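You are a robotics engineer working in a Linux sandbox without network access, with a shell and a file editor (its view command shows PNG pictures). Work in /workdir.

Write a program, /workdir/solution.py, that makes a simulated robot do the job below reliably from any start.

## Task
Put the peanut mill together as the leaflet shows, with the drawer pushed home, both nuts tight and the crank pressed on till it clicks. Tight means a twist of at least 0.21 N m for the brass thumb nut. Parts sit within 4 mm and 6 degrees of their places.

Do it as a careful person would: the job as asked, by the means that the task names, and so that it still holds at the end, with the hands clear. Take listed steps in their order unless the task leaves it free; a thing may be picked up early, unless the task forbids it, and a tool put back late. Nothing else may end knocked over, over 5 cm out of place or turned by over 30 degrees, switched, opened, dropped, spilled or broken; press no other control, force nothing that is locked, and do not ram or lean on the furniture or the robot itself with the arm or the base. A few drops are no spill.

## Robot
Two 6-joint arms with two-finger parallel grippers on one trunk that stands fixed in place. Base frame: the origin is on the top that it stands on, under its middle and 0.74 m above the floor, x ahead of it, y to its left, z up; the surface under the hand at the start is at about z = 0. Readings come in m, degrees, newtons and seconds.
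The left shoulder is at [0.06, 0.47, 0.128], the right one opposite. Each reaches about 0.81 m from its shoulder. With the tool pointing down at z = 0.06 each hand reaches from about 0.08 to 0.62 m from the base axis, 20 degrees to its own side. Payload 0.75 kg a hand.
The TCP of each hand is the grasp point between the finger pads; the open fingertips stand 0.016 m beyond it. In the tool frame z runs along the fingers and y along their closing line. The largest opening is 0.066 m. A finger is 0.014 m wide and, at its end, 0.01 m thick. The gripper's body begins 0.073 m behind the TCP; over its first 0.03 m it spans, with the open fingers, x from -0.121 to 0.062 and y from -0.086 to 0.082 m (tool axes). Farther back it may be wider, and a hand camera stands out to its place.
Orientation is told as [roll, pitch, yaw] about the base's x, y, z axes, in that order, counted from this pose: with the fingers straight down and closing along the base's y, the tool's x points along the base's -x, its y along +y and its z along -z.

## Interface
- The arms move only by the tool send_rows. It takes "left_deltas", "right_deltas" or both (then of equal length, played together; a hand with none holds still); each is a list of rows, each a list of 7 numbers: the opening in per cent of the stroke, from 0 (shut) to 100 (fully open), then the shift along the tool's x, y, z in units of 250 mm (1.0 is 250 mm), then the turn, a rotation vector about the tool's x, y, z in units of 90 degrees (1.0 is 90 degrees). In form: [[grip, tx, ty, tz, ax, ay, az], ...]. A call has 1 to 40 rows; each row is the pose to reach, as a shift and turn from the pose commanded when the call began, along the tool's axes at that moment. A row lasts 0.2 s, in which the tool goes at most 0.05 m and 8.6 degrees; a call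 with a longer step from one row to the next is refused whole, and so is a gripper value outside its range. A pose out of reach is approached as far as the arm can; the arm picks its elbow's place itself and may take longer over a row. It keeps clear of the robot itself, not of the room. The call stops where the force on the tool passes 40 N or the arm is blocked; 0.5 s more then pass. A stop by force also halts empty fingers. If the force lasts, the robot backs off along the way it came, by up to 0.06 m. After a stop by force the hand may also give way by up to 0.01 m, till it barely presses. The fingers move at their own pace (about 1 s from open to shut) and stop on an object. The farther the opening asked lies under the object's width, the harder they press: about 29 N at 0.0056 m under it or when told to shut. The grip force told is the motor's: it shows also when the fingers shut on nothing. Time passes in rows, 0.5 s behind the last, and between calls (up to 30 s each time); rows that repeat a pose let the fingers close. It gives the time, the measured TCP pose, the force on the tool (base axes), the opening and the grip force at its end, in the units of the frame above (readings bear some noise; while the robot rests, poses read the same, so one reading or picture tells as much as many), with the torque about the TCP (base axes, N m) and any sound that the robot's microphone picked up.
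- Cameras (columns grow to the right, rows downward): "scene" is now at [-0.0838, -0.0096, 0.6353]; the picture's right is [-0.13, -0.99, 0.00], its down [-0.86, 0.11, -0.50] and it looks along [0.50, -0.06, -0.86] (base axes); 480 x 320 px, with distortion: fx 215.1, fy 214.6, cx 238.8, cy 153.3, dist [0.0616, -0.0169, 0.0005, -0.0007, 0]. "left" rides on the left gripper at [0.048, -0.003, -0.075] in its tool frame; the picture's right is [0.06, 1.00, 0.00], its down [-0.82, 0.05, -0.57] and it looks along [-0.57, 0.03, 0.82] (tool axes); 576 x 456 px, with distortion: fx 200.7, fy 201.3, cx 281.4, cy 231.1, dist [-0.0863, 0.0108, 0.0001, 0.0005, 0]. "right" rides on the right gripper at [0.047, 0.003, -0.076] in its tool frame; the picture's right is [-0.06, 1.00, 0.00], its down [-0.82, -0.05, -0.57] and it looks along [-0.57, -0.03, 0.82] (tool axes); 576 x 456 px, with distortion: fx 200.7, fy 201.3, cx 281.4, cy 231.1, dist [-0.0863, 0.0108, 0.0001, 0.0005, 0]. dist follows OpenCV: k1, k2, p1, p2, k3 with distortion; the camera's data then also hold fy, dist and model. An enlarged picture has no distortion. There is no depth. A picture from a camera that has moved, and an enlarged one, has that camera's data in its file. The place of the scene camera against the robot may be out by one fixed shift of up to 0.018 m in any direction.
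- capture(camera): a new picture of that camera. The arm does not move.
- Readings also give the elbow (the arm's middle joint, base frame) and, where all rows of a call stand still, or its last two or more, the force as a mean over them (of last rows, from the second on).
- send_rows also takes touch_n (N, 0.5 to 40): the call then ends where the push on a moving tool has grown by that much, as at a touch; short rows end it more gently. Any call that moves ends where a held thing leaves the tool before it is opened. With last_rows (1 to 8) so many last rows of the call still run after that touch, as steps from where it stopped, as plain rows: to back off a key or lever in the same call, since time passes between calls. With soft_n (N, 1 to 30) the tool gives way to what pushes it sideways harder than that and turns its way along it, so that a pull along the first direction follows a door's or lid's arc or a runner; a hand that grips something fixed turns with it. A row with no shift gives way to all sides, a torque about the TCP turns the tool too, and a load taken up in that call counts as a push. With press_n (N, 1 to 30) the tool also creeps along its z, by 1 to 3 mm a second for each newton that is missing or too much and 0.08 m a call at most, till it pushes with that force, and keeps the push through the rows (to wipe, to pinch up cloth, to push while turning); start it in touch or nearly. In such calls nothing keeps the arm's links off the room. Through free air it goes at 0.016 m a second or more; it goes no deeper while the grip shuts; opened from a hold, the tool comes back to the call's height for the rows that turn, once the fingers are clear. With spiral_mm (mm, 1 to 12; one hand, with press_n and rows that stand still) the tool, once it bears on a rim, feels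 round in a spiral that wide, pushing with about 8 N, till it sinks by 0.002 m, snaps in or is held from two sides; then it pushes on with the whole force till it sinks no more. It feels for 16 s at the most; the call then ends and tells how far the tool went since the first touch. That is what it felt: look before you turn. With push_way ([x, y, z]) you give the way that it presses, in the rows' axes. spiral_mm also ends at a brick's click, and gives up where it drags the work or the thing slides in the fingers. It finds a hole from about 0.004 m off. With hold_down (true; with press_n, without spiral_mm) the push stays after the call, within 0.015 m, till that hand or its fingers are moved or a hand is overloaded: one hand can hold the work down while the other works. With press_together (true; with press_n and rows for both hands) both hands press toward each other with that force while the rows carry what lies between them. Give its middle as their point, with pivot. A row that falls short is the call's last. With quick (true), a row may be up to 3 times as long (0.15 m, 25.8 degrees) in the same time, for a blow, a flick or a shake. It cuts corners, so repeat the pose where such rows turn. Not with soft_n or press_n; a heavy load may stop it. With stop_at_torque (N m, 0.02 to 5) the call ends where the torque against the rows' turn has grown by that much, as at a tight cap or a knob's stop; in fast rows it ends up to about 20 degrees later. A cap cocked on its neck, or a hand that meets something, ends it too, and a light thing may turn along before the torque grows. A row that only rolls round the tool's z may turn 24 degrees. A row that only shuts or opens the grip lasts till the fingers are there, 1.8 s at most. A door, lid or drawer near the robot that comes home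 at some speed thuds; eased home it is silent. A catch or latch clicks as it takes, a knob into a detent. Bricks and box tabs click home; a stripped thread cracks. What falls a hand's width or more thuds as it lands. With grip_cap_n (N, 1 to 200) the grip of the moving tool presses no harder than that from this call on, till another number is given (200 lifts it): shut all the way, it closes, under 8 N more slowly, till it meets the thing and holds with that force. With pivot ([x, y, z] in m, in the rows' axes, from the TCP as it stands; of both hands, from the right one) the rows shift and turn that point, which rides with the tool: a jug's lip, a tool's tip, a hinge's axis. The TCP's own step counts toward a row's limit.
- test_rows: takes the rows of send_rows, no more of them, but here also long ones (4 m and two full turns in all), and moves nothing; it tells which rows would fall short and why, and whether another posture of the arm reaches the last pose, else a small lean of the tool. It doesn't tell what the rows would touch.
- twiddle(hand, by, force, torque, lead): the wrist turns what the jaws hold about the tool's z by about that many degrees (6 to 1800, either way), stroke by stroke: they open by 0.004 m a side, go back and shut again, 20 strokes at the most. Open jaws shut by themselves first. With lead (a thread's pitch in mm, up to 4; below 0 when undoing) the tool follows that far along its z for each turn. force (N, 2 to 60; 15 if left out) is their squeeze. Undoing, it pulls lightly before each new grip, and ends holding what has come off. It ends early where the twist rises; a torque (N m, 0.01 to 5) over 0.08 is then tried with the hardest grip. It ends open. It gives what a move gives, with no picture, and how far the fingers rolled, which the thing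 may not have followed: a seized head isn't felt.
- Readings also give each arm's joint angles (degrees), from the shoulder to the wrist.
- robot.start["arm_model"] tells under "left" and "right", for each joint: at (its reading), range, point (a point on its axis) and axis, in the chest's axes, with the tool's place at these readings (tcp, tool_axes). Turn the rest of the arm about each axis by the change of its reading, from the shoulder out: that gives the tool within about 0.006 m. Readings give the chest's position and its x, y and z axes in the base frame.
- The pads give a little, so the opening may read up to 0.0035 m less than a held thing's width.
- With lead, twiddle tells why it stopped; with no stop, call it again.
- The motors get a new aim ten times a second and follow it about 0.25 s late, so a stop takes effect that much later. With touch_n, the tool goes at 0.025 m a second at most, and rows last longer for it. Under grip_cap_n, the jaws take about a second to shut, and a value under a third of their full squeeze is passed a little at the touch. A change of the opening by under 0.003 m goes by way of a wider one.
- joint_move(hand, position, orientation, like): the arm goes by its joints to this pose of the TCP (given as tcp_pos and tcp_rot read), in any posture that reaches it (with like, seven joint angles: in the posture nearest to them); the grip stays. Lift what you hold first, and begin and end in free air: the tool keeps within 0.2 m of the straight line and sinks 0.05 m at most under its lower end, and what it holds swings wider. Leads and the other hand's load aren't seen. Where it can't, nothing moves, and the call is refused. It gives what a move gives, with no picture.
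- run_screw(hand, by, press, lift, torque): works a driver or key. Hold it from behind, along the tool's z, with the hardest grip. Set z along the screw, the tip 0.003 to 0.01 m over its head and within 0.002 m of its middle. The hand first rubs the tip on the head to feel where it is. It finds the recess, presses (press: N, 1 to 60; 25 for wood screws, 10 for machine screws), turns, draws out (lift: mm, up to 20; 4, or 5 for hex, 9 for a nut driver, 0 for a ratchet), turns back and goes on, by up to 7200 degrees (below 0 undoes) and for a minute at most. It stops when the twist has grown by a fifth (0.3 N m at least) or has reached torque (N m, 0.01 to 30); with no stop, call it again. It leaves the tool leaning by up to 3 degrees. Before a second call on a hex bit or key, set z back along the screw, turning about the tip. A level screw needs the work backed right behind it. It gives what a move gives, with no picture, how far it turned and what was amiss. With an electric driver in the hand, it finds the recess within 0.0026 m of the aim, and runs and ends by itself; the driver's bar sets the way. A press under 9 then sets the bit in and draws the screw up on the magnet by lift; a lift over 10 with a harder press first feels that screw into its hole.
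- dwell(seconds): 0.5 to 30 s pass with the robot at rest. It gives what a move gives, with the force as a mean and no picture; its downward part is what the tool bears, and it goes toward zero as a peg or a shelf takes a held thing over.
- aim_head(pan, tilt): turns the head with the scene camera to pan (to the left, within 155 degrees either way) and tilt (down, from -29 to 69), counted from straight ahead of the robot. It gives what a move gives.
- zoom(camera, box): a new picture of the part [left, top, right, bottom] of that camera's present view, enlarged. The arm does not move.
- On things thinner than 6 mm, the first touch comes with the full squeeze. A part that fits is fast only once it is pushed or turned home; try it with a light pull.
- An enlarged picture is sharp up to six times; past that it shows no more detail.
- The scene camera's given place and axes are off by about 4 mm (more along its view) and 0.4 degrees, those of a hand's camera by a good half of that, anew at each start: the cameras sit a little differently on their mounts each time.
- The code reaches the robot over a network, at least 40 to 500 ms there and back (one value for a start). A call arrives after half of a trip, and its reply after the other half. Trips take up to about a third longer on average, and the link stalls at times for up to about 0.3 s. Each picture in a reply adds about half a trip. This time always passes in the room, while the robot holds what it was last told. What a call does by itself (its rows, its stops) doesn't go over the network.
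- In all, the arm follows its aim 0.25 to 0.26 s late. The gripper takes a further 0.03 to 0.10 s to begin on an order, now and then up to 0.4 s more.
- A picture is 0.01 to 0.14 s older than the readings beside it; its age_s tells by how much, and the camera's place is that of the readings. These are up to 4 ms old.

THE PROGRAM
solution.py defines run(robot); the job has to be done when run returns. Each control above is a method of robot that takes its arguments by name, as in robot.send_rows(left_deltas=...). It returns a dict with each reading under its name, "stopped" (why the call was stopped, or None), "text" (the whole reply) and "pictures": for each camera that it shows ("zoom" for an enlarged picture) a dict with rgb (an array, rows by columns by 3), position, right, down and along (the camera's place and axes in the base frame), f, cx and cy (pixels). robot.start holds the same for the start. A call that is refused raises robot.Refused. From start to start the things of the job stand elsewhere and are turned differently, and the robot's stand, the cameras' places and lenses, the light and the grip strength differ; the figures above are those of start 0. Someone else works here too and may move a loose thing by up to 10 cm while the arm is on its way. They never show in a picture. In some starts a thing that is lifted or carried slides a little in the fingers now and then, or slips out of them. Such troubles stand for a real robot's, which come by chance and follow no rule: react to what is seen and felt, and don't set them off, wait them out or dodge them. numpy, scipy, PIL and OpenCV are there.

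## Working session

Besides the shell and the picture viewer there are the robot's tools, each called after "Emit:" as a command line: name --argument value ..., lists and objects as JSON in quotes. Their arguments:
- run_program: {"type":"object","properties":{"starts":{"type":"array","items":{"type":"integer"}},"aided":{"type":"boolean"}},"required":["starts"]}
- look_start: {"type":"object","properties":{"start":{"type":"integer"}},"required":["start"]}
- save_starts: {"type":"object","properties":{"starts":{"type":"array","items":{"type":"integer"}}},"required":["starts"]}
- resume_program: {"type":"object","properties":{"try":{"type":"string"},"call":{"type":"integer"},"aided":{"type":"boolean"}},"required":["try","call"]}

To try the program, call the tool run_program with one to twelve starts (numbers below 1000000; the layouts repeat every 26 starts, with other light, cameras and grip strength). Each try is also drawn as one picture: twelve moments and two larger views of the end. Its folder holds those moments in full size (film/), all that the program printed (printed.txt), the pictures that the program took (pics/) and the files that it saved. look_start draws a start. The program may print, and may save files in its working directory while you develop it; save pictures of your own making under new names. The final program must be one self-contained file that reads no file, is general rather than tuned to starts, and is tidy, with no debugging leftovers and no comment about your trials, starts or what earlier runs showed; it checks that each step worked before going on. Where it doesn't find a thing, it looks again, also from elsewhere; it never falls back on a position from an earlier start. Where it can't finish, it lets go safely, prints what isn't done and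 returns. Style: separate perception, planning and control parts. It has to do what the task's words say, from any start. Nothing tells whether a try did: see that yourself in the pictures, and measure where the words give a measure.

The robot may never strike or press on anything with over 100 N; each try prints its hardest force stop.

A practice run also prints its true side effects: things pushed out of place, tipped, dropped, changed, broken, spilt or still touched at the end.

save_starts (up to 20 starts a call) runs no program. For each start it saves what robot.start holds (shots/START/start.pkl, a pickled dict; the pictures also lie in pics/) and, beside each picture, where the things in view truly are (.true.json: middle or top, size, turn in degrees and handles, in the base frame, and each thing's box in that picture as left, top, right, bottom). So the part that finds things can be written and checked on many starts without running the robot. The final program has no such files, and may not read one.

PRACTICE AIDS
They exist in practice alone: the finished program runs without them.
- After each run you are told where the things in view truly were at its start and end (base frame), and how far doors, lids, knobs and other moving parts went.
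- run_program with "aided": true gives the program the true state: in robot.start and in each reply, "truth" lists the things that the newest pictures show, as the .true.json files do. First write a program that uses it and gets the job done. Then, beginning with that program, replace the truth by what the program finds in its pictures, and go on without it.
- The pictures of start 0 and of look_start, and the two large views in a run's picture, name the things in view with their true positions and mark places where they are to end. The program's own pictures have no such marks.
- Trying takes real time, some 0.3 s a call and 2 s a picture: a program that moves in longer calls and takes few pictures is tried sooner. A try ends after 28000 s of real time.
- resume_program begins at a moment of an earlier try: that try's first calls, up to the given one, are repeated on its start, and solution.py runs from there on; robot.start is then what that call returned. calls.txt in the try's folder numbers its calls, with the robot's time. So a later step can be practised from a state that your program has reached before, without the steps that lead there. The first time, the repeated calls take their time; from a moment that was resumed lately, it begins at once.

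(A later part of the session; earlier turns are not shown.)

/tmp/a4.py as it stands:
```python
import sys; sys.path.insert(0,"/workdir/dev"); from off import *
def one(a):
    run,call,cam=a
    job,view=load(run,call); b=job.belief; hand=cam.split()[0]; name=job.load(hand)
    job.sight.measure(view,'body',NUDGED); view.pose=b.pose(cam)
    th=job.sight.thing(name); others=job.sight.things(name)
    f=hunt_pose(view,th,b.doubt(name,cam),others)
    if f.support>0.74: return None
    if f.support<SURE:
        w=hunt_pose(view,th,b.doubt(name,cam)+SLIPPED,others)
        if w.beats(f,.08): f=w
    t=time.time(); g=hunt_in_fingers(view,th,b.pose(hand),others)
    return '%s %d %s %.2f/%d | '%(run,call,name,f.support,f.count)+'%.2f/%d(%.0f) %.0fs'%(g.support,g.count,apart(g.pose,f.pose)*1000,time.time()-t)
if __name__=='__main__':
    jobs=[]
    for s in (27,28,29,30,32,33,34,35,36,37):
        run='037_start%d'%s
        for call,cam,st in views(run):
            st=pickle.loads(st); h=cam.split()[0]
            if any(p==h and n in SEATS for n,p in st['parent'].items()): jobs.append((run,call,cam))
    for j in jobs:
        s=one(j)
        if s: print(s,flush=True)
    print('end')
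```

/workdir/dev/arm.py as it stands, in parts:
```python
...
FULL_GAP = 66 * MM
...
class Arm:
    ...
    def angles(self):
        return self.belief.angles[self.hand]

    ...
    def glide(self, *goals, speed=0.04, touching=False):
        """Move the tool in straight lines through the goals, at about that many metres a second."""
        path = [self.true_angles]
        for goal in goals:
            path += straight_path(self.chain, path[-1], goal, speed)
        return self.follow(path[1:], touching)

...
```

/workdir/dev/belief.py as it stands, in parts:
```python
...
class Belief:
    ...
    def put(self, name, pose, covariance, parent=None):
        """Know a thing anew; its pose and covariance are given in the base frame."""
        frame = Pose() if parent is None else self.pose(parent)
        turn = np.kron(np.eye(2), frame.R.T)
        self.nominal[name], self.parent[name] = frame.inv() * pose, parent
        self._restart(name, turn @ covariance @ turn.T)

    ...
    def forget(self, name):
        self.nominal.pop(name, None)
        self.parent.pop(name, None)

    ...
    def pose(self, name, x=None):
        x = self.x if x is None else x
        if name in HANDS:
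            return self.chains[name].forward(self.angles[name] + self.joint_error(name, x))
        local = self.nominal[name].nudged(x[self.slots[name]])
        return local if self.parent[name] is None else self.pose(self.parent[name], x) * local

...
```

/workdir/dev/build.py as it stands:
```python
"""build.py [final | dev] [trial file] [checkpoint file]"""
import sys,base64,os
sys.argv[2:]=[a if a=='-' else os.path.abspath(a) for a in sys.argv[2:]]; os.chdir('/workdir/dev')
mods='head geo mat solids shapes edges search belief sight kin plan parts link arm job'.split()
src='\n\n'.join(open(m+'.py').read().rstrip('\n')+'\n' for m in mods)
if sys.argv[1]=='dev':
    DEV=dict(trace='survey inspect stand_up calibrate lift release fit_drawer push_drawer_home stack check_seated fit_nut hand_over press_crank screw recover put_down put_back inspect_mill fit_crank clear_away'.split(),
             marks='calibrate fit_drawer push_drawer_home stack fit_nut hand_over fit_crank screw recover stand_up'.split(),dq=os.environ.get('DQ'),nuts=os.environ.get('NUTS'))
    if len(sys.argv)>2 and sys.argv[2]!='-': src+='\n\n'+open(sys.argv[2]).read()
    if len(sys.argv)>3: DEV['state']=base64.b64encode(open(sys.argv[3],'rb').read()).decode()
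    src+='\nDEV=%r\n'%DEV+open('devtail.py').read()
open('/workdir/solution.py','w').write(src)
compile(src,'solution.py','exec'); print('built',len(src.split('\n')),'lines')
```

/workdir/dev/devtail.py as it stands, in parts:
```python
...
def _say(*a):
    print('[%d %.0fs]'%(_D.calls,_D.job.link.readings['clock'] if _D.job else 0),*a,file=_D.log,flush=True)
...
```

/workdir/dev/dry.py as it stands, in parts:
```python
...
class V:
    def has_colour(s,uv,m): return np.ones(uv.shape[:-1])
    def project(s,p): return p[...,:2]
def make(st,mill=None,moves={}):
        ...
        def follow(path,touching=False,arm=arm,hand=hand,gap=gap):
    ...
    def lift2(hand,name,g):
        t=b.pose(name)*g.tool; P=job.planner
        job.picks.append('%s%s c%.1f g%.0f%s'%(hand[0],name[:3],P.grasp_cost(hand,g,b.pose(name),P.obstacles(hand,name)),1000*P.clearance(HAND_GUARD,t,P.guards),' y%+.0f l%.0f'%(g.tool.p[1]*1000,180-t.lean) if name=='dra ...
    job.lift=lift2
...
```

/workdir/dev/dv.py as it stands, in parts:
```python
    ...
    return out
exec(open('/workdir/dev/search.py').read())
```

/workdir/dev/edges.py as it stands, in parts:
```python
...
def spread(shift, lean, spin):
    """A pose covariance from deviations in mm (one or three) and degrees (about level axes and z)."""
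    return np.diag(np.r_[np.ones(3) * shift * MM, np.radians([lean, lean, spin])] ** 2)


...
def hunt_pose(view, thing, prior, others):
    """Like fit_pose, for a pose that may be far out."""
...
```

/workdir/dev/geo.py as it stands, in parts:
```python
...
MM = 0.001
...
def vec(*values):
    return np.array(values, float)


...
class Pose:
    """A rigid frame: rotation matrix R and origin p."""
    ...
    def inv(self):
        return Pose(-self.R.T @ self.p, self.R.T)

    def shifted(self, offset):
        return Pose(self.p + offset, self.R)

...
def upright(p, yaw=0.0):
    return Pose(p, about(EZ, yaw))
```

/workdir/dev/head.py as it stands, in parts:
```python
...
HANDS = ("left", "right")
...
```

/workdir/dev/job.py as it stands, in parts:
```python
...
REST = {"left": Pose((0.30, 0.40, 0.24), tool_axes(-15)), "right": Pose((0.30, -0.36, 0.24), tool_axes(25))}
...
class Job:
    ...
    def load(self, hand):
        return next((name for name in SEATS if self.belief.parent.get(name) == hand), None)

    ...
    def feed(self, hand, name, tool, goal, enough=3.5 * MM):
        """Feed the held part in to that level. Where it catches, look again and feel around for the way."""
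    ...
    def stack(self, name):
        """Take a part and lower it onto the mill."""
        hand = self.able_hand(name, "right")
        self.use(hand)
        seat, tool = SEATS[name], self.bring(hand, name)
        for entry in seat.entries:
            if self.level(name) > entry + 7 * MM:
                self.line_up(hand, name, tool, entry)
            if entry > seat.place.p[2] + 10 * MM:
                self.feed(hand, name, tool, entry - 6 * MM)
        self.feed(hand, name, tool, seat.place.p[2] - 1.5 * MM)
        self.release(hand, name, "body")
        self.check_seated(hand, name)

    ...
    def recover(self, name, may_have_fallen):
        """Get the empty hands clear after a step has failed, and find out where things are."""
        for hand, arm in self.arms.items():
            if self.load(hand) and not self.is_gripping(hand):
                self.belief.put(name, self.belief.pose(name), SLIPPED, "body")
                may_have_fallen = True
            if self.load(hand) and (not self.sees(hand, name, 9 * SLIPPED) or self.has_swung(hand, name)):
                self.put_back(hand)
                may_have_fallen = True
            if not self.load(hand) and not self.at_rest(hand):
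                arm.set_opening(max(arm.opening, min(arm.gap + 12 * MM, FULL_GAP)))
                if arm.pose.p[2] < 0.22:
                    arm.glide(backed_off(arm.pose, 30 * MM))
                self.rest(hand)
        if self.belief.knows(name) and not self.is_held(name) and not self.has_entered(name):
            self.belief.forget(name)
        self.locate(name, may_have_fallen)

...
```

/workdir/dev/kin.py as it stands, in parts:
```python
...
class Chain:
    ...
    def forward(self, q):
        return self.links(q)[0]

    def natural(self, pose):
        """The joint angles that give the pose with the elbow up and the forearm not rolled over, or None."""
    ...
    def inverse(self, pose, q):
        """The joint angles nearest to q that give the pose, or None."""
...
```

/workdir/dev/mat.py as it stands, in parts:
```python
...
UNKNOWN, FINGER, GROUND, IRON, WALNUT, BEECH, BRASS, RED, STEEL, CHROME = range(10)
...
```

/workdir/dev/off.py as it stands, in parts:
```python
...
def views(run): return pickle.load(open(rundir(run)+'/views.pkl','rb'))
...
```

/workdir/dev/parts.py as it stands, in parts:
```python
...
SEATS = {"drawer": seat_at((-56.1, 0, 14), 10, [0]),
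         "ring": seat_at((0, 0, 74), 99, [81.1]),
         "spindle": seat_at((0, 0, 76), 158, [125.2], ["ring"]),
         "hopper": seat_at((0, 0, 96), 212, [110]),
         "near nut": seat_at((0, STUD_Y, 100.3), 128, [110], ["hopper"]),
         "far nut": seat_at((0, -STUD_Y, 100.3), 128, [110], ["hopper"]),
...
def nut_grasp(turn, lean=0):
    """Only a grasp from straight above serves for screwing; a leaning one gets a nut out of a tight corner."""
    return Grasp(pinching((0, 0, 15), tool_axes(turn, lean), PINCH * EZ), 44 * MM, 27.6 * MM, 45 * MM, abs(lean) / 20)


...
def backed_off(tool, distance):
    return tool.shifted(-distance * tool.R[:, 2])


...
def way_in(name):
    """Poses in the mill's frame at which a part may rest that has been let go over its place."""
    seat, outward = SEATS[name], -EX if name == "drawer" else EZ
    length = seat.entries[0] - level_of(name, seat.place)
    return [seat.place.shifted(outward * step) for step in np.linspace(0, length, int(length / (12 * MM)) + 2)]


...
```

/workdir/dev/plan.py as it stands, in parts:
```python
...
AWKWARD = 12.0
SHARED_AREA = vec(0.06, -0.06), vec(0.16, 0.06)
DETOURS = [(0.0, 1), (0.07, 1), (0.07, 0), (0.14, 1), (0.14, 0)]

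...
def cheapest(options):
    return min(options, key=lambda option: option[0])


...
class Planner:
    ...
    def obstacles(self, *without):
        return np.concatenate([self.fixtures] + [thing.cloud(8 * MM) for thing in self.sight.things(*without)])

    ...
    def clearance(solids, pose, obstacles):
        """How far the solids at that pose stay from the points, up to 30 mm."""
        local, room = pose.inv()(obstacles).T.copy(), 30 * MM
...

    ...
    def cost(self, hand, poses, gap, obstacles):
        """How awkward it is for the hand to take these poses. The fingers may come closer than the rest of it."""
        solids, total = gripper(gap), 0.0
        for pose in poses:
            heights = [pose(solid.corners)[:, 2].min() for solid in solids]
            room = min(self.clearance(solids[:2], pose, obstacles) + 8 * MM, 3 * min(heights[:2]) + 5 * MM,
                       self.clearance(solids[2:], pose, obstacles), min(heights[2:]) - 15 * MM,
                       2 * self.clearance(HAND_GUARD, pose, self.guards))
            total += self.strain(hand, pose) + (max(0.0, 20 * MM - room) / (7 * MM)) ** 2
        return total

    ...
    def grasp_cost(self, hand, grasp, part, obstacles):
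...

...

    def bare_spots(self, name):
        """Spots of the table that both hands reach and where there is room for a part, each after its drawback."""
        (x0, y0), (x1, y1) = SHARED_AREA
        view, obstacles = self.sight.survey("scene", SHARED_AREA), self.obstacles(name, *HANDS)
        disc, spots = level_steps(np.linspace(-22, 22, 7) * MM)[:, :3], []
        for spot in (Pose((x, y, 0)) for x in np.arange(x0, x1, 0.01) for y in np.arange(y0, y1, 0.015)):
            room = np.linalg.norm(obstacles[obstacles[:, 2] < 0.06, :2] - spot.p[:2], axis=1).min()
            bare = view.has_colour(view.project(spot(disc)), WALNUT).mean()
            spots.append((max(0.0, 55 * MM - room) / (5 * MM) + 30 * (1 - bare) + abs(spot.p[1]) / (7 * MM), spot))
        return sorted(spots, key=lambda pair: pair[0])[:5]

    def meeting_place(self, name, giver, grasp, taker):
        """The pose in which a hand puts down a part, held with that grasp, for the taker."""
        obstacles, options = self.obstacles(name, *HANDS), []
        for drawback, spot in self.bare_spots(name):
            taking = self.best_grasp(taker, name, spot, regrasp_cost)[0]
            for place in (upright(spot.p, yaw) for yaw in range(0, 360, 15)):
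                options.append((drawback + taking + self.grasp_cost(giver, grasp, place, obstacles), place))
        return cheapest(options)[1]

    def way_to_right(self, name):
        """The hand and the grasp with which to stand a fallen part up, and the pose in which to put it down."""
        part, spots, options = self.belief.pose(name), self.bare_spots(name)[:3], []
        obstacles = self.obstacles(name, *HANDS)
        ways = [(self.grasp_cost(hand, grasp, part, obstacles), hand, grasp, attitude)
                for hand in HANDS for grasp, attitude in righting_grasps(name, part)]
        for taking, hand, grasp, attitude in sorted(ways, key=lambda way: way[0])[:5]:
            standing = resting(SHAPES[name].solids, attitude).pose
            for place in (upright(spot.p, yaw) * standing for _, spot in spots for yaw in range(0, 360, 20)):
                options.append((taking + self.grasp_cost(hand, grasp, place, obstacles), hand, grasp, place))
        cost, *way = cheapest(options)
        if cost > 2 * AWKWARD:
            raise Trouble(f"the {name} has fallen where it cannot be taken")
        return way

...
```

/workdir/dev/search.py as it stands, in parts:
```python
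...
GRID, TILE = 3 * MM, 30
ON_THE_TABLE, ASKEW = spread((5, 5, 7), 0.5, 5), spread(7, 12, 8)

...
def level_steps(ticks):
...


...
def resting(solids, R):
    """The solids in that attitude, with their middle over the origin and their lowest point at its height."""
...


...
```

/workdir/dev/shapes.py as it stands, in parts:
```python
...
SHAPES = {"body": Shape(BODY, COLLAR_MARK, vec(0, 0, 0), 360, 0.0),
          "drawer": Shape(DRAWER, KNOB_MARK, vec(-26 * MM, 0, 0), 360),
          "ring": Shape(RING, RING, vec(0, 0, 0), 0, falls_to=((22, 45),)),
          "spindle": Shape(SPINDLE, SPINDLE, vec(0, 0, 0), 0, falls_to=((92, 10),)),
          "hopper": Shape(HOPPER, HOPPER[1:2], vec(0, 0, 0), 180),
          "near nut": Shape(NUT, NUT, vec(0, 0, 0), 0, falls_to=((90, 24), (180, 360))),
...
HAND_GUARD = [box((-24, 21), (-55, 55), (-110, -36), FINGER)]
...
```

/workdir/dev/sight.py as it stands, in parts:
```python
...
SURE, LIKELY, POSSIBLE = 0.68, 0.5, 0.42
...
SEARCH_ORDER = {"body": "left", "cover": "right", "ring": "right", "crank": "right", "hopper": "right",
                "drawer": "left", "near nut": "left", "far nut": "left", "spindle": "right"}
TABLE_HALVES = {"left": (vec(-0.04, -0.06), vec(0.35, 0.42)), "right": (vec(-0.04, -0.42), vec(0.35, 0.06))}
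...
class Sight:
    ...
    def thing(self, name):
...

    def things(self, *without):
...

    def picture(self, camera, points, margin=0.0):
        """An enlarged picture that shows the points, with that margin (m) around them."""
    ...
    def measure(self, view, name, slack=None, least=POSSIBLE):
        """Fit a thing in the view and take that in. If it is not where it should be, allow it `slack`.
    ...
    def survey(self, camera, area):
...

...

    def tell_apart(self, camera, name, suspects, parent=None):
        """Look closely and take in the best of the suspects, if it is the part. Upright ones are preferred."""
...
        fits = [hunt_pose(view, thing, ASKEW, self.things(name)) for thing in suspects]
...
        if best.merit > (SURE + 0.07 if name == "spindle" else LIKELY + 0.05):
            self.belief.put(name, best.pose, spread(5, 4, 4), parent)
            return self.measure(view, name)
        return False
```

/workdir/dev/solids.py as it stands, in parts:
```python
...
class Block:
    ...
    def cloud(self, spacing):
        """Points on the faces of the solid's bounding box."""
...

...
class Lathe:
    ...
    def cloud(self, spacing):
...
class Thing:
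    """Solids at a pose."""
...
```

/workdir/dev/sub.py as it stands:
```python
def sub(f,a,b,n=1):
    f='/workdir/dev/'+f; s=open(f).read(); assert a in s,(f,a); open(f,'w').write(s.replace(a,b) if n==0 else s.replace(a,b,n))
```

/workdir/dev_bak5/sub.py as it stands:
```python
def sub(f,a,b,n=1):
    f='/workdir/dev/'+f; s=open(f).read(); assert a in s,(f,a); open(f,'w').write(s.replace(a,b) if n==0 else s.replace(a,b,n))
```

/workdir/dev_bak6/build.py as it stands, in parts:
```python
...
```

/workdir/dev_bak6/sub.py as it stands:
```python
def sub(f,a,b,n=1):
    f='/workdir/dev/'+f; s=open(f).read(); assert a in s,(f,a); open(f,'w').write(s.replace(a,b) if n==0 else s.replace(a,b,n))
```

```bash
cd /workdir; cat > /tmp/a5.py <<'E'
import sys; sys.path.insert(0,"/workdir/dev"); from dry import *
for st in (12,11,5):
    job=make(st); b=job.belief; P=job.planner
    for n in ('drawer','ring','spindle','hopper','near nut'): b.put(n,b.pose('body')*SEATS[n].place,spread(1,1,1),'body')
    for h in HANDS: b.angles[h]=P.chains[h].natural(REST[h])
    obs=P.obstacles('far nut',*HANDS)
    print('layout',st,p6(b.pose('body')))
    xs=np.arange(70,126,5); print('    ',*['%9d'%x for x in xs])
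    for y in (-45,-30,-15,0,15,30):
        row=[]
        for x in xs:
            spot=Pose((x*MM,y*MM,0))
            r=[min((P.grasp_cost(h,nut_grasp(t,l),spot,obs),t) for t in range(0,360,15)) for h,l in (('right',0),('left',0 if st==5 else -12))]
            row.append('%4.1f/%4.1f'%(min(r[0][0],99),min(r[1][0],99)))
        print('%4d'%y,*row)
E
OMP_NUM_THREADS=1 OPENBLAS_NUM_THREADS=1 timeout 560 python3 /tmp/a5.py
```

```text
layout 12 [229.2  60.2   0.5] [  0.   0. -10.]
            70        75        80        85        90        95       100       105       110       115       120       125
 -45  8.8/ 3.2  4.6/ 1.7  4.2/ 1.3  3.1/ 1.5  1.9/ 1.7  0.6/ 2.1  1.3/ 2.9  0.4/ 3.0  0.4/ 2.1  1.0/ 1.8  2.5/ 3.0  2.6/ 2.0
 -30 17.5/ 6.7 13.0/ 4.1  8.2/ 2.8  4.4/ 2.1  2.0/ 2.1  2.4/ 2.6  0.7/ 3.8  0.4/ 5.9  1.0/ 6.7  2.6/ 3.2  2.3/ 1.7  4.2/ 2.5
 -15 18.6/ 9.6 12.9/ 6.7 11.1/ 4.0  7.6/ 3.0  5.3/ 3.1  3.8/ 4.1  2.6/ 6.9  2.6/ 6.7  4.2/ 5.7  3.8/ 4.7  4.7/ 5.1  6.7/ 4.3
   0 22.8/11.2 14.3/ 7.3  9.7/ 4.4  7.2/ 3.9  4.6/ 3.7  3.5/ 6.5  3.0/10.5  4.8/13.8  5.0/ 9.5  6.9/ 8.1  8.9/ 8.3  9.8/ 8.6
  15 18.6/ 9.6 12.9/ 6.7 10.4/ 4.1  7.0/ 4.0  5.3/ 4.9  4.0/ 8.3  3.4/10.4  3.1/ 6.7  3.5/ 4.5  5.0/ 3.9  8.3/ 5.1 13.0/ 4.7
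  30 17.5/ 8.8 13.1/ 6.0  8.2/ 5.1  4.4/ 6.7  2.0/ 8.3  1.8/13.0  0.7/11.6  0.8/ 8.6  1.5/ 6.7  3.3/ 5.2  4.4/ 4.6  7.3/ 5.6
layout 11 [237.4  34.2   0.5] [0. 0. 1.]
            70        75        80        85        90        95       100       105       110       115       120       125
 -45  8.8/ 3.2  5.6/ 1.7  4.2/ 1.2  3.1/ 1.3  1.9/ 1.4  0.6/ 2.1  0.3/ 2.2  0.2/ 2.0  0.4/ 1.8  0.4/ 1.6  0.6/ 1.2  0.6/ 1.2
 -30 17.5/ 6.7 13.0/ 4.1  8.2/ 2.8  4.4/ 2.3  2.0/ 1.9  0.6/ 2.0  0.1/ 2.0  0.4/ 2.7  0.4/ 4.8  0.4/ 3.2  1.0/ 1.9  2.0/ 2.6
 -15 18.6/ 9.6 12.9/ 6.7 11.1/ 4.0  7.6/ 2.4  5.3/ 2.0  3.8/ 2.1  2.9/ 3.1  1.8/ 5.6  0.7/ 4.5  1.0/ 2.7  1.1/ 1.7  2.0/ 2.5
   0 22.8/11.2 14.3/ 7.3  9.7/ 4.9  7.2/ 4.9  4.6/ 4.3  2.7/ 4.7  1.8/ 6.5  0.7/10.3  0.4/ 9.5  1.3/ 5.8  3.2/ 4.2  4.4/ 5.1
  15 18.6/ 9.6 12.9/ 6.8 10.4/ 5.1  7.0/ 5.8  4.8/ 8.1  3.3/11.1  2.0/10.4  1.3/ 6.7  2.2/ 4.5  1.9/ 2.7  3.6/ 3.0  6.5/ 4.8
  30 17.5/ 7.7 13.1/ 5.4  8.2/ 3.7  4.4/ 3.5  2.0/ 4.5  1.2/ 6.7  0.7/11.1  0.4/ 8.6  0.4/ 6.0  1.9/ 3.2  4.6/ 2.5  5.9/ 3.8
layout 5 [217.3  45.4   0.5] [0. 0. 8.]
            70        75        80        85        90        95       100       105       110       115       120       125
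 -45  8.8/ 7.5  6.9/ 4.4  4.2/ 4.2  3.1/ 3.1  1.9/ 0.8  0.7/ 0.7  1.2/ 1.2  0.4/ 0.4  0.7/ 0.7  0.9/ 0.9  1.0/ 1.0  2.9/ 2.9
 -30 17.5/17.5 13.0/13.1  8.2/ 8.2  4.4/ 4.4  2.2/ 2.2  1.9/ 1.9  0.7/ 0.7  0.4/ 0.4  1.1/ 1.1  1.9/ 1.9  3.1/ 3.1  4.7/ 4.7
 -15 21.6/21.6 12.9/12.9 11.1/11.1  7.6/ 7.6  6.0/ 6.0  4.4/ 4.4  3.4/ 3.4  1.8/ 1.8  2.9/ 2.9  2.8/ 2.8  5.1/ 5.1  8.2/ 8.2
   0 22.8/22.8 14.3/14.3  9.7/ 9.7  7.3/ 7.3  4.6/ 4.6  4.1/ 4.1  2.1/ 2.1  3.6/ 3.6  6.6/ 6.6  6.2/ 6.2  9.6/ 9.6 12.7/12.7
  15 18.6/18.6 12.9/12.9 10.4/10.4  7.0/ 7.0  4.8/ 4.8  3.8/ 3.8  3.2/ 3.2  4.8/ 4.3  7.3/ 6.6 11.1/11.1 14.2/14.2 17.6/17.6
  30 17.5/17.5 13.1/13.0  8.2/ 8.2  4.8/ 4.8  4.3/ 4.3  2.5/ 2.5  3.6/ 3.6  5.9/ 5.9  7.6/ 7.6 10.5/10.5 15.3/15.3 19.6/19.6
```

```bash
cd /workdir/dev; python3 - <<'E'
from sub import sub
s=open('plan.py').read()
a=s.index('    def bare_spots'); b=s.index('    def meeting_place')
s=s[:a]+'''    def bare_spots(self, name):
        """The roomiest bare spot in each row of the area that both hands reach, each after its drawback."""
        (x0, y0), (x1, y1) = SHARED_AREA
        view, obstacles = self.sight.survey("scene", SHARED_AREA), self.obstacles(name, *HANDS)
        disc = level_steps(np.linspace(-22, 22, 7) * MM)[:, :3]

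        def rated_spot(x, y):
            room = np.linalg.norm(obstacles[obstacles[:, 2] < 0.06, :2] - (x, y), axis=1).min()
            bare = view.has_colour(view.project(disc + (x, y, 0)), WALNUT).mean()
            return max(0.0, 55 * MM - room) / (12 * MM) + 30 * (1 - bare) + abs(y) / (30 * MM), Pose((x, y, 0))

        return [cheapest(rated_spot(x, y) for x in np.arange(x0, x1, 0.005) if np.hypot(x, y) > POLE_ROOM)
                for y in np.arange(y0, y1, 0.015)]

'''+s[b:]
open('plan.py','w').write(s)
sub('plan.py','SHARED_AREA = vec(0.06, -0.06), vec(0.16, 0.06)\n','SHARED_AREA, POLE_ROOM = (vec(0.06, -0.06), vec(0.16, 0.06)), 0.099\n')
sub('plan.py','2 * self.clearance(HAND_GUARD, pose, self.guards))','3 * self.clearance(HAND_GUARD, pose, self.guards) - 5 * MM)')
sub('plan.py','''        part, spots, options = self.belief.pose(name), self.bare_spots(name)[:3], []
''','''        part, spots, options = self.belief.pose(name), self.bare_spots(name), []
''')
sub('plan.py','''key=lambda way: way[0])[:5]:
            standing = resting(SHAPES[name].solids, attitude).pose
            for place in (upright(spot.p, yaw) * standing for _, spot in spots for yaw in range(0, 360, 20)):
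                options.append((taking + self.grasp_cost(hand, grasp, place, obstacles), hand, grasp, place))
''','''key=lambda way: way[0])[:4]:
            standing = resting(SHAPES[name].solids, attitude).pose
            for drawback, spot in spots:
                for place in (upright(spot.p, yaw) * standing for yaw in range(0, 360, 20)):
                    placing = drawback + self.grasp_cost(hand, grasp, place, obstacles)
                    options.append((taking + placing, hand, grasp, place))
''')
sub('dry.py',"    def project(s,p): return p[...,:2]","    def project(s,p): return np.asarray(p)[...,:2]")
sub('dry.py',"job.picks.append('%s%s c%.1f g%.0f%s'%(hand[0],name[:3],","job.picks.append('%s%s%s c%.1f g%.0f%s'%(hand[0],name[:3],(t.p[:2]*1000).round() if abs(t.p[1])<.07 else '',")
E
cat /tmp/a4.out | tail -n +44; cd /workdir;  OMP_NUM_THREADS=1 OPENBLAS_NUM_THREADS=1 python3 dev/dry.py 12,11,5,3 | cut -c1-290
cat > /tmp/tr.py <<'E'
def trial(robot):
    job=Job(robot); arm=job.arms['right']
    for side in (0,3,6):
      for up in (0,5,10,20,30,42):
        origin=arm.chain.forward(arm.angles); p=origin.inv()*origin.shifted(vec(side,0,up)*MM)
        row=np.r_[100*arm.gap/FULL_GAP,p.p/.25,0,0,0].tolist()
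        _say(side,up,robot.test_rows(right_deltas=[row])['text'][:150].replace('\n',' '))
    for sp in (1.0,):
        try: arm.glide(backed_off(arm.pose,30*MM),speed=sp)
        except Trouble as e: _say(e)
    try: arm.follow([arm.chain.inverse(backed_off(arm.pose,30*MM),arm.true_angles)])
    except Trouble as e: _say(e)
E
ls runs/037_start38/ck18*; python3 dev/build.py dev /tmp/tr.py runs/037_start38/ck186.bin
```

```text
037_start32 71 ring 0.70/148 | 0.70/148(0) 9s
037_start32 73 ring 0.67/124 | 0.67/123(0) 9s
037_start32 220 far nut 0.78/56 | 0.76/56(2) 6s
037_start32 222 far nut 0.72/56 | 0.55/57(3) 7s
037_start32 261 cover 0.87/173 | 0.87/173(0) 11s
037_start32 295 crank 0.73/102 | 0.74/100(1) 10s
037_start33 25 drawer 0.74/285 | 0.86/279(1) 16s
037_start33 193 far nut 0.87/57 | 0.84/58(3) 6s
037_start33 197 far nut 0.88/57 | 0.81/57(2) 7s
037_start33 264 crank 0.77/109 | 0.73/109(1) 8s
037_start33 267 crank 0.76/109 | 0.80/111(1) 8s
12 st12 [229.  60.] -10 ok ['drawer body 13 fing -3 pole 15', 'ring body 17 fing 2 pole 100', 'ldra c0.3 g30 y-38 l0', 'rspi c0.0 g16', 'lnea c0.0 g30 l0', 'lfar c0.6 g13 l12', 'rfar[ 80. -60.] c2.3 g30 l0']
11 st11 [237.  34.] 1 ok ['drawer body 17 fing -3 pole 13', 'ring body 26 fing 2 pole 100', 'ldra c0.2 g30 y+38 l12', 'rspi c0.0 g11', 'lnea c0.0 g13 l0', 'lfar c0.7 g9 l12', 'rfar[ 85. -60.] c0.8 g30 l0']
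5 st5 [217.  45.] 8 ok ['drawer body 6 fing -3 pole 12', 'ring body 24 fing 2 pole 100', 'ldra c0.5 g30 y-38 l12', 'rspi c0.0 g12', 'lnea c0.0 g30 l0', 'lfar c0.1 g13 l0', 'rfar[ 85. -60.] c0.8 g30 l0']
3 st3 [236.  29.] -5 ok ['drawer body 13 fing -3 pole 9', 'ring body 25 fing 2 pole 100', 'ldra c0.3 g30 y-38 l0', 'rspi c0.0 g11', 'lnea c0.0 g30 l0', 'lfar c0.2 g17 l0', 'rfar[ 95. -30.] c0.6 g10 l0']
runs/037_start38/ck186.bin
runs/037_start38/ck189.bin
built 2296 lines
```

```bash
cd /workdir/dev; pkill -f a4.py; python3 - <<'E'
from sub import sub
sub('plan.py','(vec(0.06, -0.06), vec(0.16, 0.06)), 0.099','(vec(0.06, -0.045), vec(0.16, 0.05)), 0.099')
E
cd ..; python3 dev/build.py dev /tmp/tr.py runs/037_start38/ck186.bin
```

```text
built 2296 lines
```

Emit:
resume_program --try "037_start38" --call 186 --aided true

```text
start 38: the program ran to its end; ended at 663 s after 20 calls; force stops 0; side effects: none; picture: runs/039_start38/film.png
truly, at the start (base frame, m): peanut mill body middle [0.219, 0.062, 0.063], turned -100.0 degrees; mill drawer middle [0.177, 0.317, 0.027], turned -80.0 degrees; grinding ring middle [0.044, -0.16, 0.015], turned -86.0 degrees; grinding spindle middle [0.151, -0.303, 0.063], turned -86.0 degrees; mill hopper middle [0.245, -0.207, 0.032], turned -86.0 degrees; hopper cover middle [0.143, -0.184, 0.017], turned -86.0 degrees; brass thumb nut middle [0.056, 0.328, 0.013], turned -80.0 degrees; brass thumb nut middle [0.068, 0.265, 0.013], turned -80.0 degrees; mill crank middle [0.059, -0.277, 0.031], turned -86.0 degrees; peanut mill leaflet middle [0.508, -0.039, 0.133], turned -95.0 degrees; large pastry sheet middle [0.444, -0.42, 0.016]; mill parts tray middle [0.146, -0.224, 0.017], turned -86.0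 degrees; blue pastry board middle [0.48, -0.42, 0.008], turned -90.0 degrees; drawer tray middle [0.146, 0.311, 0.007], turned -80.0 degrees
truly, at the end (base frame, m): peanut mill body middle [0.219, 0.062, 0.063], turned -100.0 degrees; mill drawer middle [0.207, 0.065, 0.037], turned -100.0 degrees; grinding ring middle [0.229, 0.061, 0.085], turned -13.0 degrees; grinding spindle middle [0.229, 0.06, 0.135], turned -149.0 degrees; mill hopper middle [0.229, 0.061, 0.124], turned -100.0 degrees; hopper cover middle [0.143, -0.184, 0.017], turned -86.0 degrees; brass thumb nut middle [0.094, 0.001, 0.009], turned -34.0 degrees; brass thumb nut middle [0.243, 0.141, 0.11], turned -163.0 degrees; mill crank middle [0.059, -0.277, 0.031], turned -86.0 degrees; mill parts tray middle [0.146, -0.224, 0.017], turned -86.0 degrees; finished pastry roll middle [0.465, 0.44, 0.014], turned -87.0 degrees; drawer tray middle [0.146, 0.311, 0.007], turned -80.0 degrees; small brown tray middle [0.495, 0.44, 0.011], turned -90.0 degrees; finished pastry roll middle [0.523, 0.44, 0.014], turned -94.0 degrees; peanut mill leaflet middle [0.508, -0.039, 0.133], turned -95.0 degrees
```

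```bash
cd /workdir; ./lg 039_start38 0 999 200
```

```text
[186 654s] 0 0 every row is in reach
[186 654s] 0 5 every row is in reach
[186 654s] 0 10 every row is in reach
[186 654s] 0 20 every row is in reach
[186 654s] 0 30 every row is in reach
[186 654s] 0 42 every row is in reach
[186 654s] 3 0 every row is in reach
[186 654s] 3 5 every row is in reach
[186 654s] 3 10 every row is in reach
[186 654s] 3 20 every row is in reach
[186 654s] 3 30 every row is in reach
[186 654s] 3 42 every row is in reach
[186 654s] 6 0 every row is in reach
[186 654s] 6 5 every row is in reach
[186 654s] 6 10 every row is in reach
[186 654s] 6 20 every row is in reach
[186 654s] 6 30 every row is in reach
[186 654s] 6 42 every row is in reach
[187 661s] move r 30.0 to [90 1 59] err [-1.1 0 -2.8] [0.1 0.6 -0.4] F [0 2 -3] gap 43.5
[188 663s] move r 30.0 to [89 1 86] err [-0.6 -0.7 -1.2] [-0.1 0.1 -0] F [0 0 -3] gap 43.5
[188 663s] === checkpoint 188 end offsets [-0.4 -0.3 0.4 0.8 1.1 -1.7] [-0.9 -0.2 0.2 2.6 1.1 -2.5]
[188 663s] real time 9
```

```bash
cd /workdir/dev; python3 - <<'E'
from sub import sub
sub('job.py','''                    arm.glide(backed_off(arm.pose, 30 * MM))
''','''                    arm.glide(backed_off(arm.pose, 30 * MM), speed=0.25)
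''')
sub('job.py','self.feed(hand, name, tool, seat.place.p[2] - 1.5 * MM)','self.feed(hand, name, tool, seat.place.p[2] - 1.5 * MM, enough=4.2 * MM)')
E
cd ..; cat > /tmp/a6.py <<'E'
import sys; sys.path.insert(0,"/workdir/dev"); from off import *
def test(run,call,name):
    job,view=load(run,call); b=job.belief; job.sight.picture=lambda *a,**k:view
    job.sight.measure(view,'body'); view.pose=b.pose(view.camera); b.forget(name); mill=b.pose('body')
    fits=[hunt_pose(view,Thing(SHAPES[name].solids,mill*p),ASKEW,job.sight.things(name)) for p in way_in(name)]
    print(run,call,name,'f%.0f'%view.f[0],' | '.join('%.2f/%d %s l%.0f'%(f.support,f.count,((mill.inv()*f.pose).p*1000).round(),f.pose.lean) for f in sorted(fits,key=lambda f:-f.merit)[:2]),flush=True)
for s in (28,30,33):
    run='037_start%d'%s; V=[(c,pickle.loads(st)) for c,cam,st in views(run) if cam.startswith('scene')]
    last=lambda n:[c for c,st in V if st['parent'].get(n) in HANDS][-1]
    test(run,last('drawer'),'ring'); test(run,last('drawer'),'drawer'); test(run,last('hopper'),'hopper'); test(run,last('hopper'),'near nut'); test(run,last('cover'),'near nut'); test(run,last('cover'),'crank'); test(run,last('cover'),'cover')
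test('037_start31',142,'spindle'); test('037_start31',142,'ring');  test('037_start31',142,'hopper')
E
OMP_NUM_THREADS=1 OPENBLAS_NUM_THREADS=1 timeout 560 python3 /tmp/a6.py
```

```text
037_start28 32 ring f972 0.00/0 [-0.  0. 74.] l0 | 0.00/0 [-0.  0. 81.] l0
037_start28 32 drawer f972 0.91/207 [-101.   -0.   15.] l0 | 0.91/208 [-102.   -1.   17.] l0
037_start28 132 hopper f923 0.86/251 [-1.  1. 97.] l0 | 0.86/251 [-1.  1. 97.] l0
037_start28 132 near nut f923 0.14/78 [  3.  81. 112.] l1 | 0.06/78 [  0.  82. 101.] l1
037_start28 260 near nut f900 0.90/79 [ -4.  80. 106.] l3 | 0.87/79 [ -0.  82. 100.] l3
037_start28 260 crank f900 0.22/69 [ -6.  -1. 182.] l20 | 0.00/0 [  0.   0. 178.] l0
037_start28 260 cover f900 0.93/71 [ -4.  -1. 152.] l1 | 0.93/71 [  0.   1. 145.] l0
037_start30 34 ring f973 0.47/110 [-2. -0. 72.] l7 | 0.46/160 [-6. -5. 77.] l14
037_start30 34 drawer f973 0.95/190 [-102.   -1.   11.] l0 | 0.95/192 [-101.   -0.    8.] l0
037_start30 118 hopper f951 0.90/254 [ 1.  0. 97.] l0 | 0.90/253 [ 1.  0. 97.] l0
037_start30 118 near nut f951 0.08/77 [ -0.  81. 110.] l0 | 0.07/77 [  0.  82. 101.] l1
037_start30 263 near nut f928 0.94/79 [ -4.  80. 106.] l3 | 0.91/79 [  0.  82. 100.] l3
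037_start30 263 crank f928 0.00/0 [ -0.   0. 178.] l0 | 0.00/0 [ -0.   0. 186.] l0
037_start30 263 cover f928 0.86/82 [  1.   1. 146.] l1 | 0.85/82 [ -3.  -1. 152.] l1
037_start33 36 ring f955 0.57/127 [-6. -2. 69.] l8 | 0.57/121 [-6. -2. 77.] l3
037_start33 36 drawer f955 0.91/210 [-101.    0.   10.] l1 | 0.90/223 [-102.   -0.   13.] l1
037_start33 120 hopper f920 0.91/256 [-0.  1. 98.] l1 | 0.91/256 [-0.  1. 97.] l1
037_start33 120 near nut f920 0.15/79 [  3.  82. 112.] l2 | 0.07/77 [  0.  82. 101.] l1
037_start33 250 near nut f903 0.91/79 [ -0.  82. 100.] l3 | 0.91/79 [ -4.  80. 106.] l3
037_start33 250 crank f903 0.00/0 [  0.   0. 178.] l0 | 0.22/12 [ -0.  -0. 186.] l0
037_start33 250 cover f903 0.92/76 [  0.  -0. 145.] l0 | 0.90/80 [ -3.  -2. 151.] l2
037_start31 142 spindle f503 0.80/65 [ -3.   1. 104.] l28 | 0.77/64 [ -7.   1. 111.] l28
037_start31 142 ring f503 0.82/81 [ 1.  0. 75.] l1 | 0.76/97 [-2.  0. 79.] l1
037_start31 142 hopper f503 0.41/465 [  2.  -4. 107.] l6 | 0.40/434 [ 1. -0. 92.] l1
```

```bash
cd /workdir/dev; python3 - <<'E'
from sub import sub
s=open('sight.py').read(); a=s.index('    def tell_apart')
s=s[:a]+'''    def tell_apart(self, camera, name, suspects, parent=None):
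        """Look closely and take in the best of the suspects, if it is the part. Upright ones are preferred.

        The suspects lie loose on the table or, with the body as their parent, hang on the mill.
        """
        view = self.picture(camera, np.concatenate([thing.cloud(0.02) for thing in suspects]), 15 * MM)
        fits = [hunt_pose(view, thing, HANGING if parent else ASKEW, self.things(name)) for thing in suspects]
        best = max(fits, key=lambda fit: fit.merit + 0.04 * (fit.pose.lean < 10))
        if best.merit > (SURE + 0.07 if parent or name == "spindle" else LIKELY + 0.05):
            self.belief.put(name, best.pose, spread(5, 4, 4), parent)
            return self.measure(view, name)
        return False
'''
open('sight.py','w').write(s)
sub('search.py','ON_THE_TABLE, ASKEW = spread((5, 5, 7), 0.5, 5), spread(7, 12, 8)','ON_THE_TABLE, ASKEW, HANGING = spread((5, 5, 7), 0.5, 5), spread(7, 12, 8), spread((1.2, 1.2, 5), 2.5, 4)')
E
cd ..; sed -i 's/,ASKEW,/,HANGING,/' /tmp/a6.py; sed -i 's/for s in (28,30,33)/for s in (33,)/' /tmp/a6.py;  OMP_NUM_THREADS=1 OPENBLAS_NUM_THREADS=1 timeout 560 python3 /tmp/a6.py; python3 dev/build.py dev
```

```text
037_start33 36 ring f955 0.37/116 [ 0.  0. 75.] l0 | 0.28/114 [-0. -0. 76.] l1
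037_start33 36 drawer f955 0.90/221 [-103.   -0.   17.] l0 | 0.50/207 [-94.   1.   5.] l4
037_start33 120 hopper f920 0.91/255 [-0.  0. 98.] l1 | 0.91/256 [-0.  1. 98.] l1
037_start33 120 near nut f920 0.07/78 [  0.  82. 114.] l0 | 0.07/77 [  0.  82. 101.] l0
037_start33 250 near nut f903 0.91/77 [ -0.  82. 101.] l0 | 0.83/77 [ -1.  82. 103.] l1
037_start33 250 crank f903 0.00/0 [  0.   0. 178.] l0 | 0.17/12 [ -0.  -0. 185.] l0
037_start33 250 cover f903 0.92/79 [ -1.  -1. 148.] l1 | 0.92/76 [  0.  -0. 145.] l0
037_start31 142 spindle f503 0.40/115 [-0.  0. 95.] l1 | 0.36/97 [ 0. -0. 76.] l1
037_start31 142 ring f503 0.85/82 [-0.  0. 77.] l0 | 0.84/81 [ 0.  0. 76.] l0
037_start31 142 hopper f503 0.39/441 [-0. -0. 94.] l1 | 0.38/441 [-0. -0. 96.] l1
built 2285 lines
```

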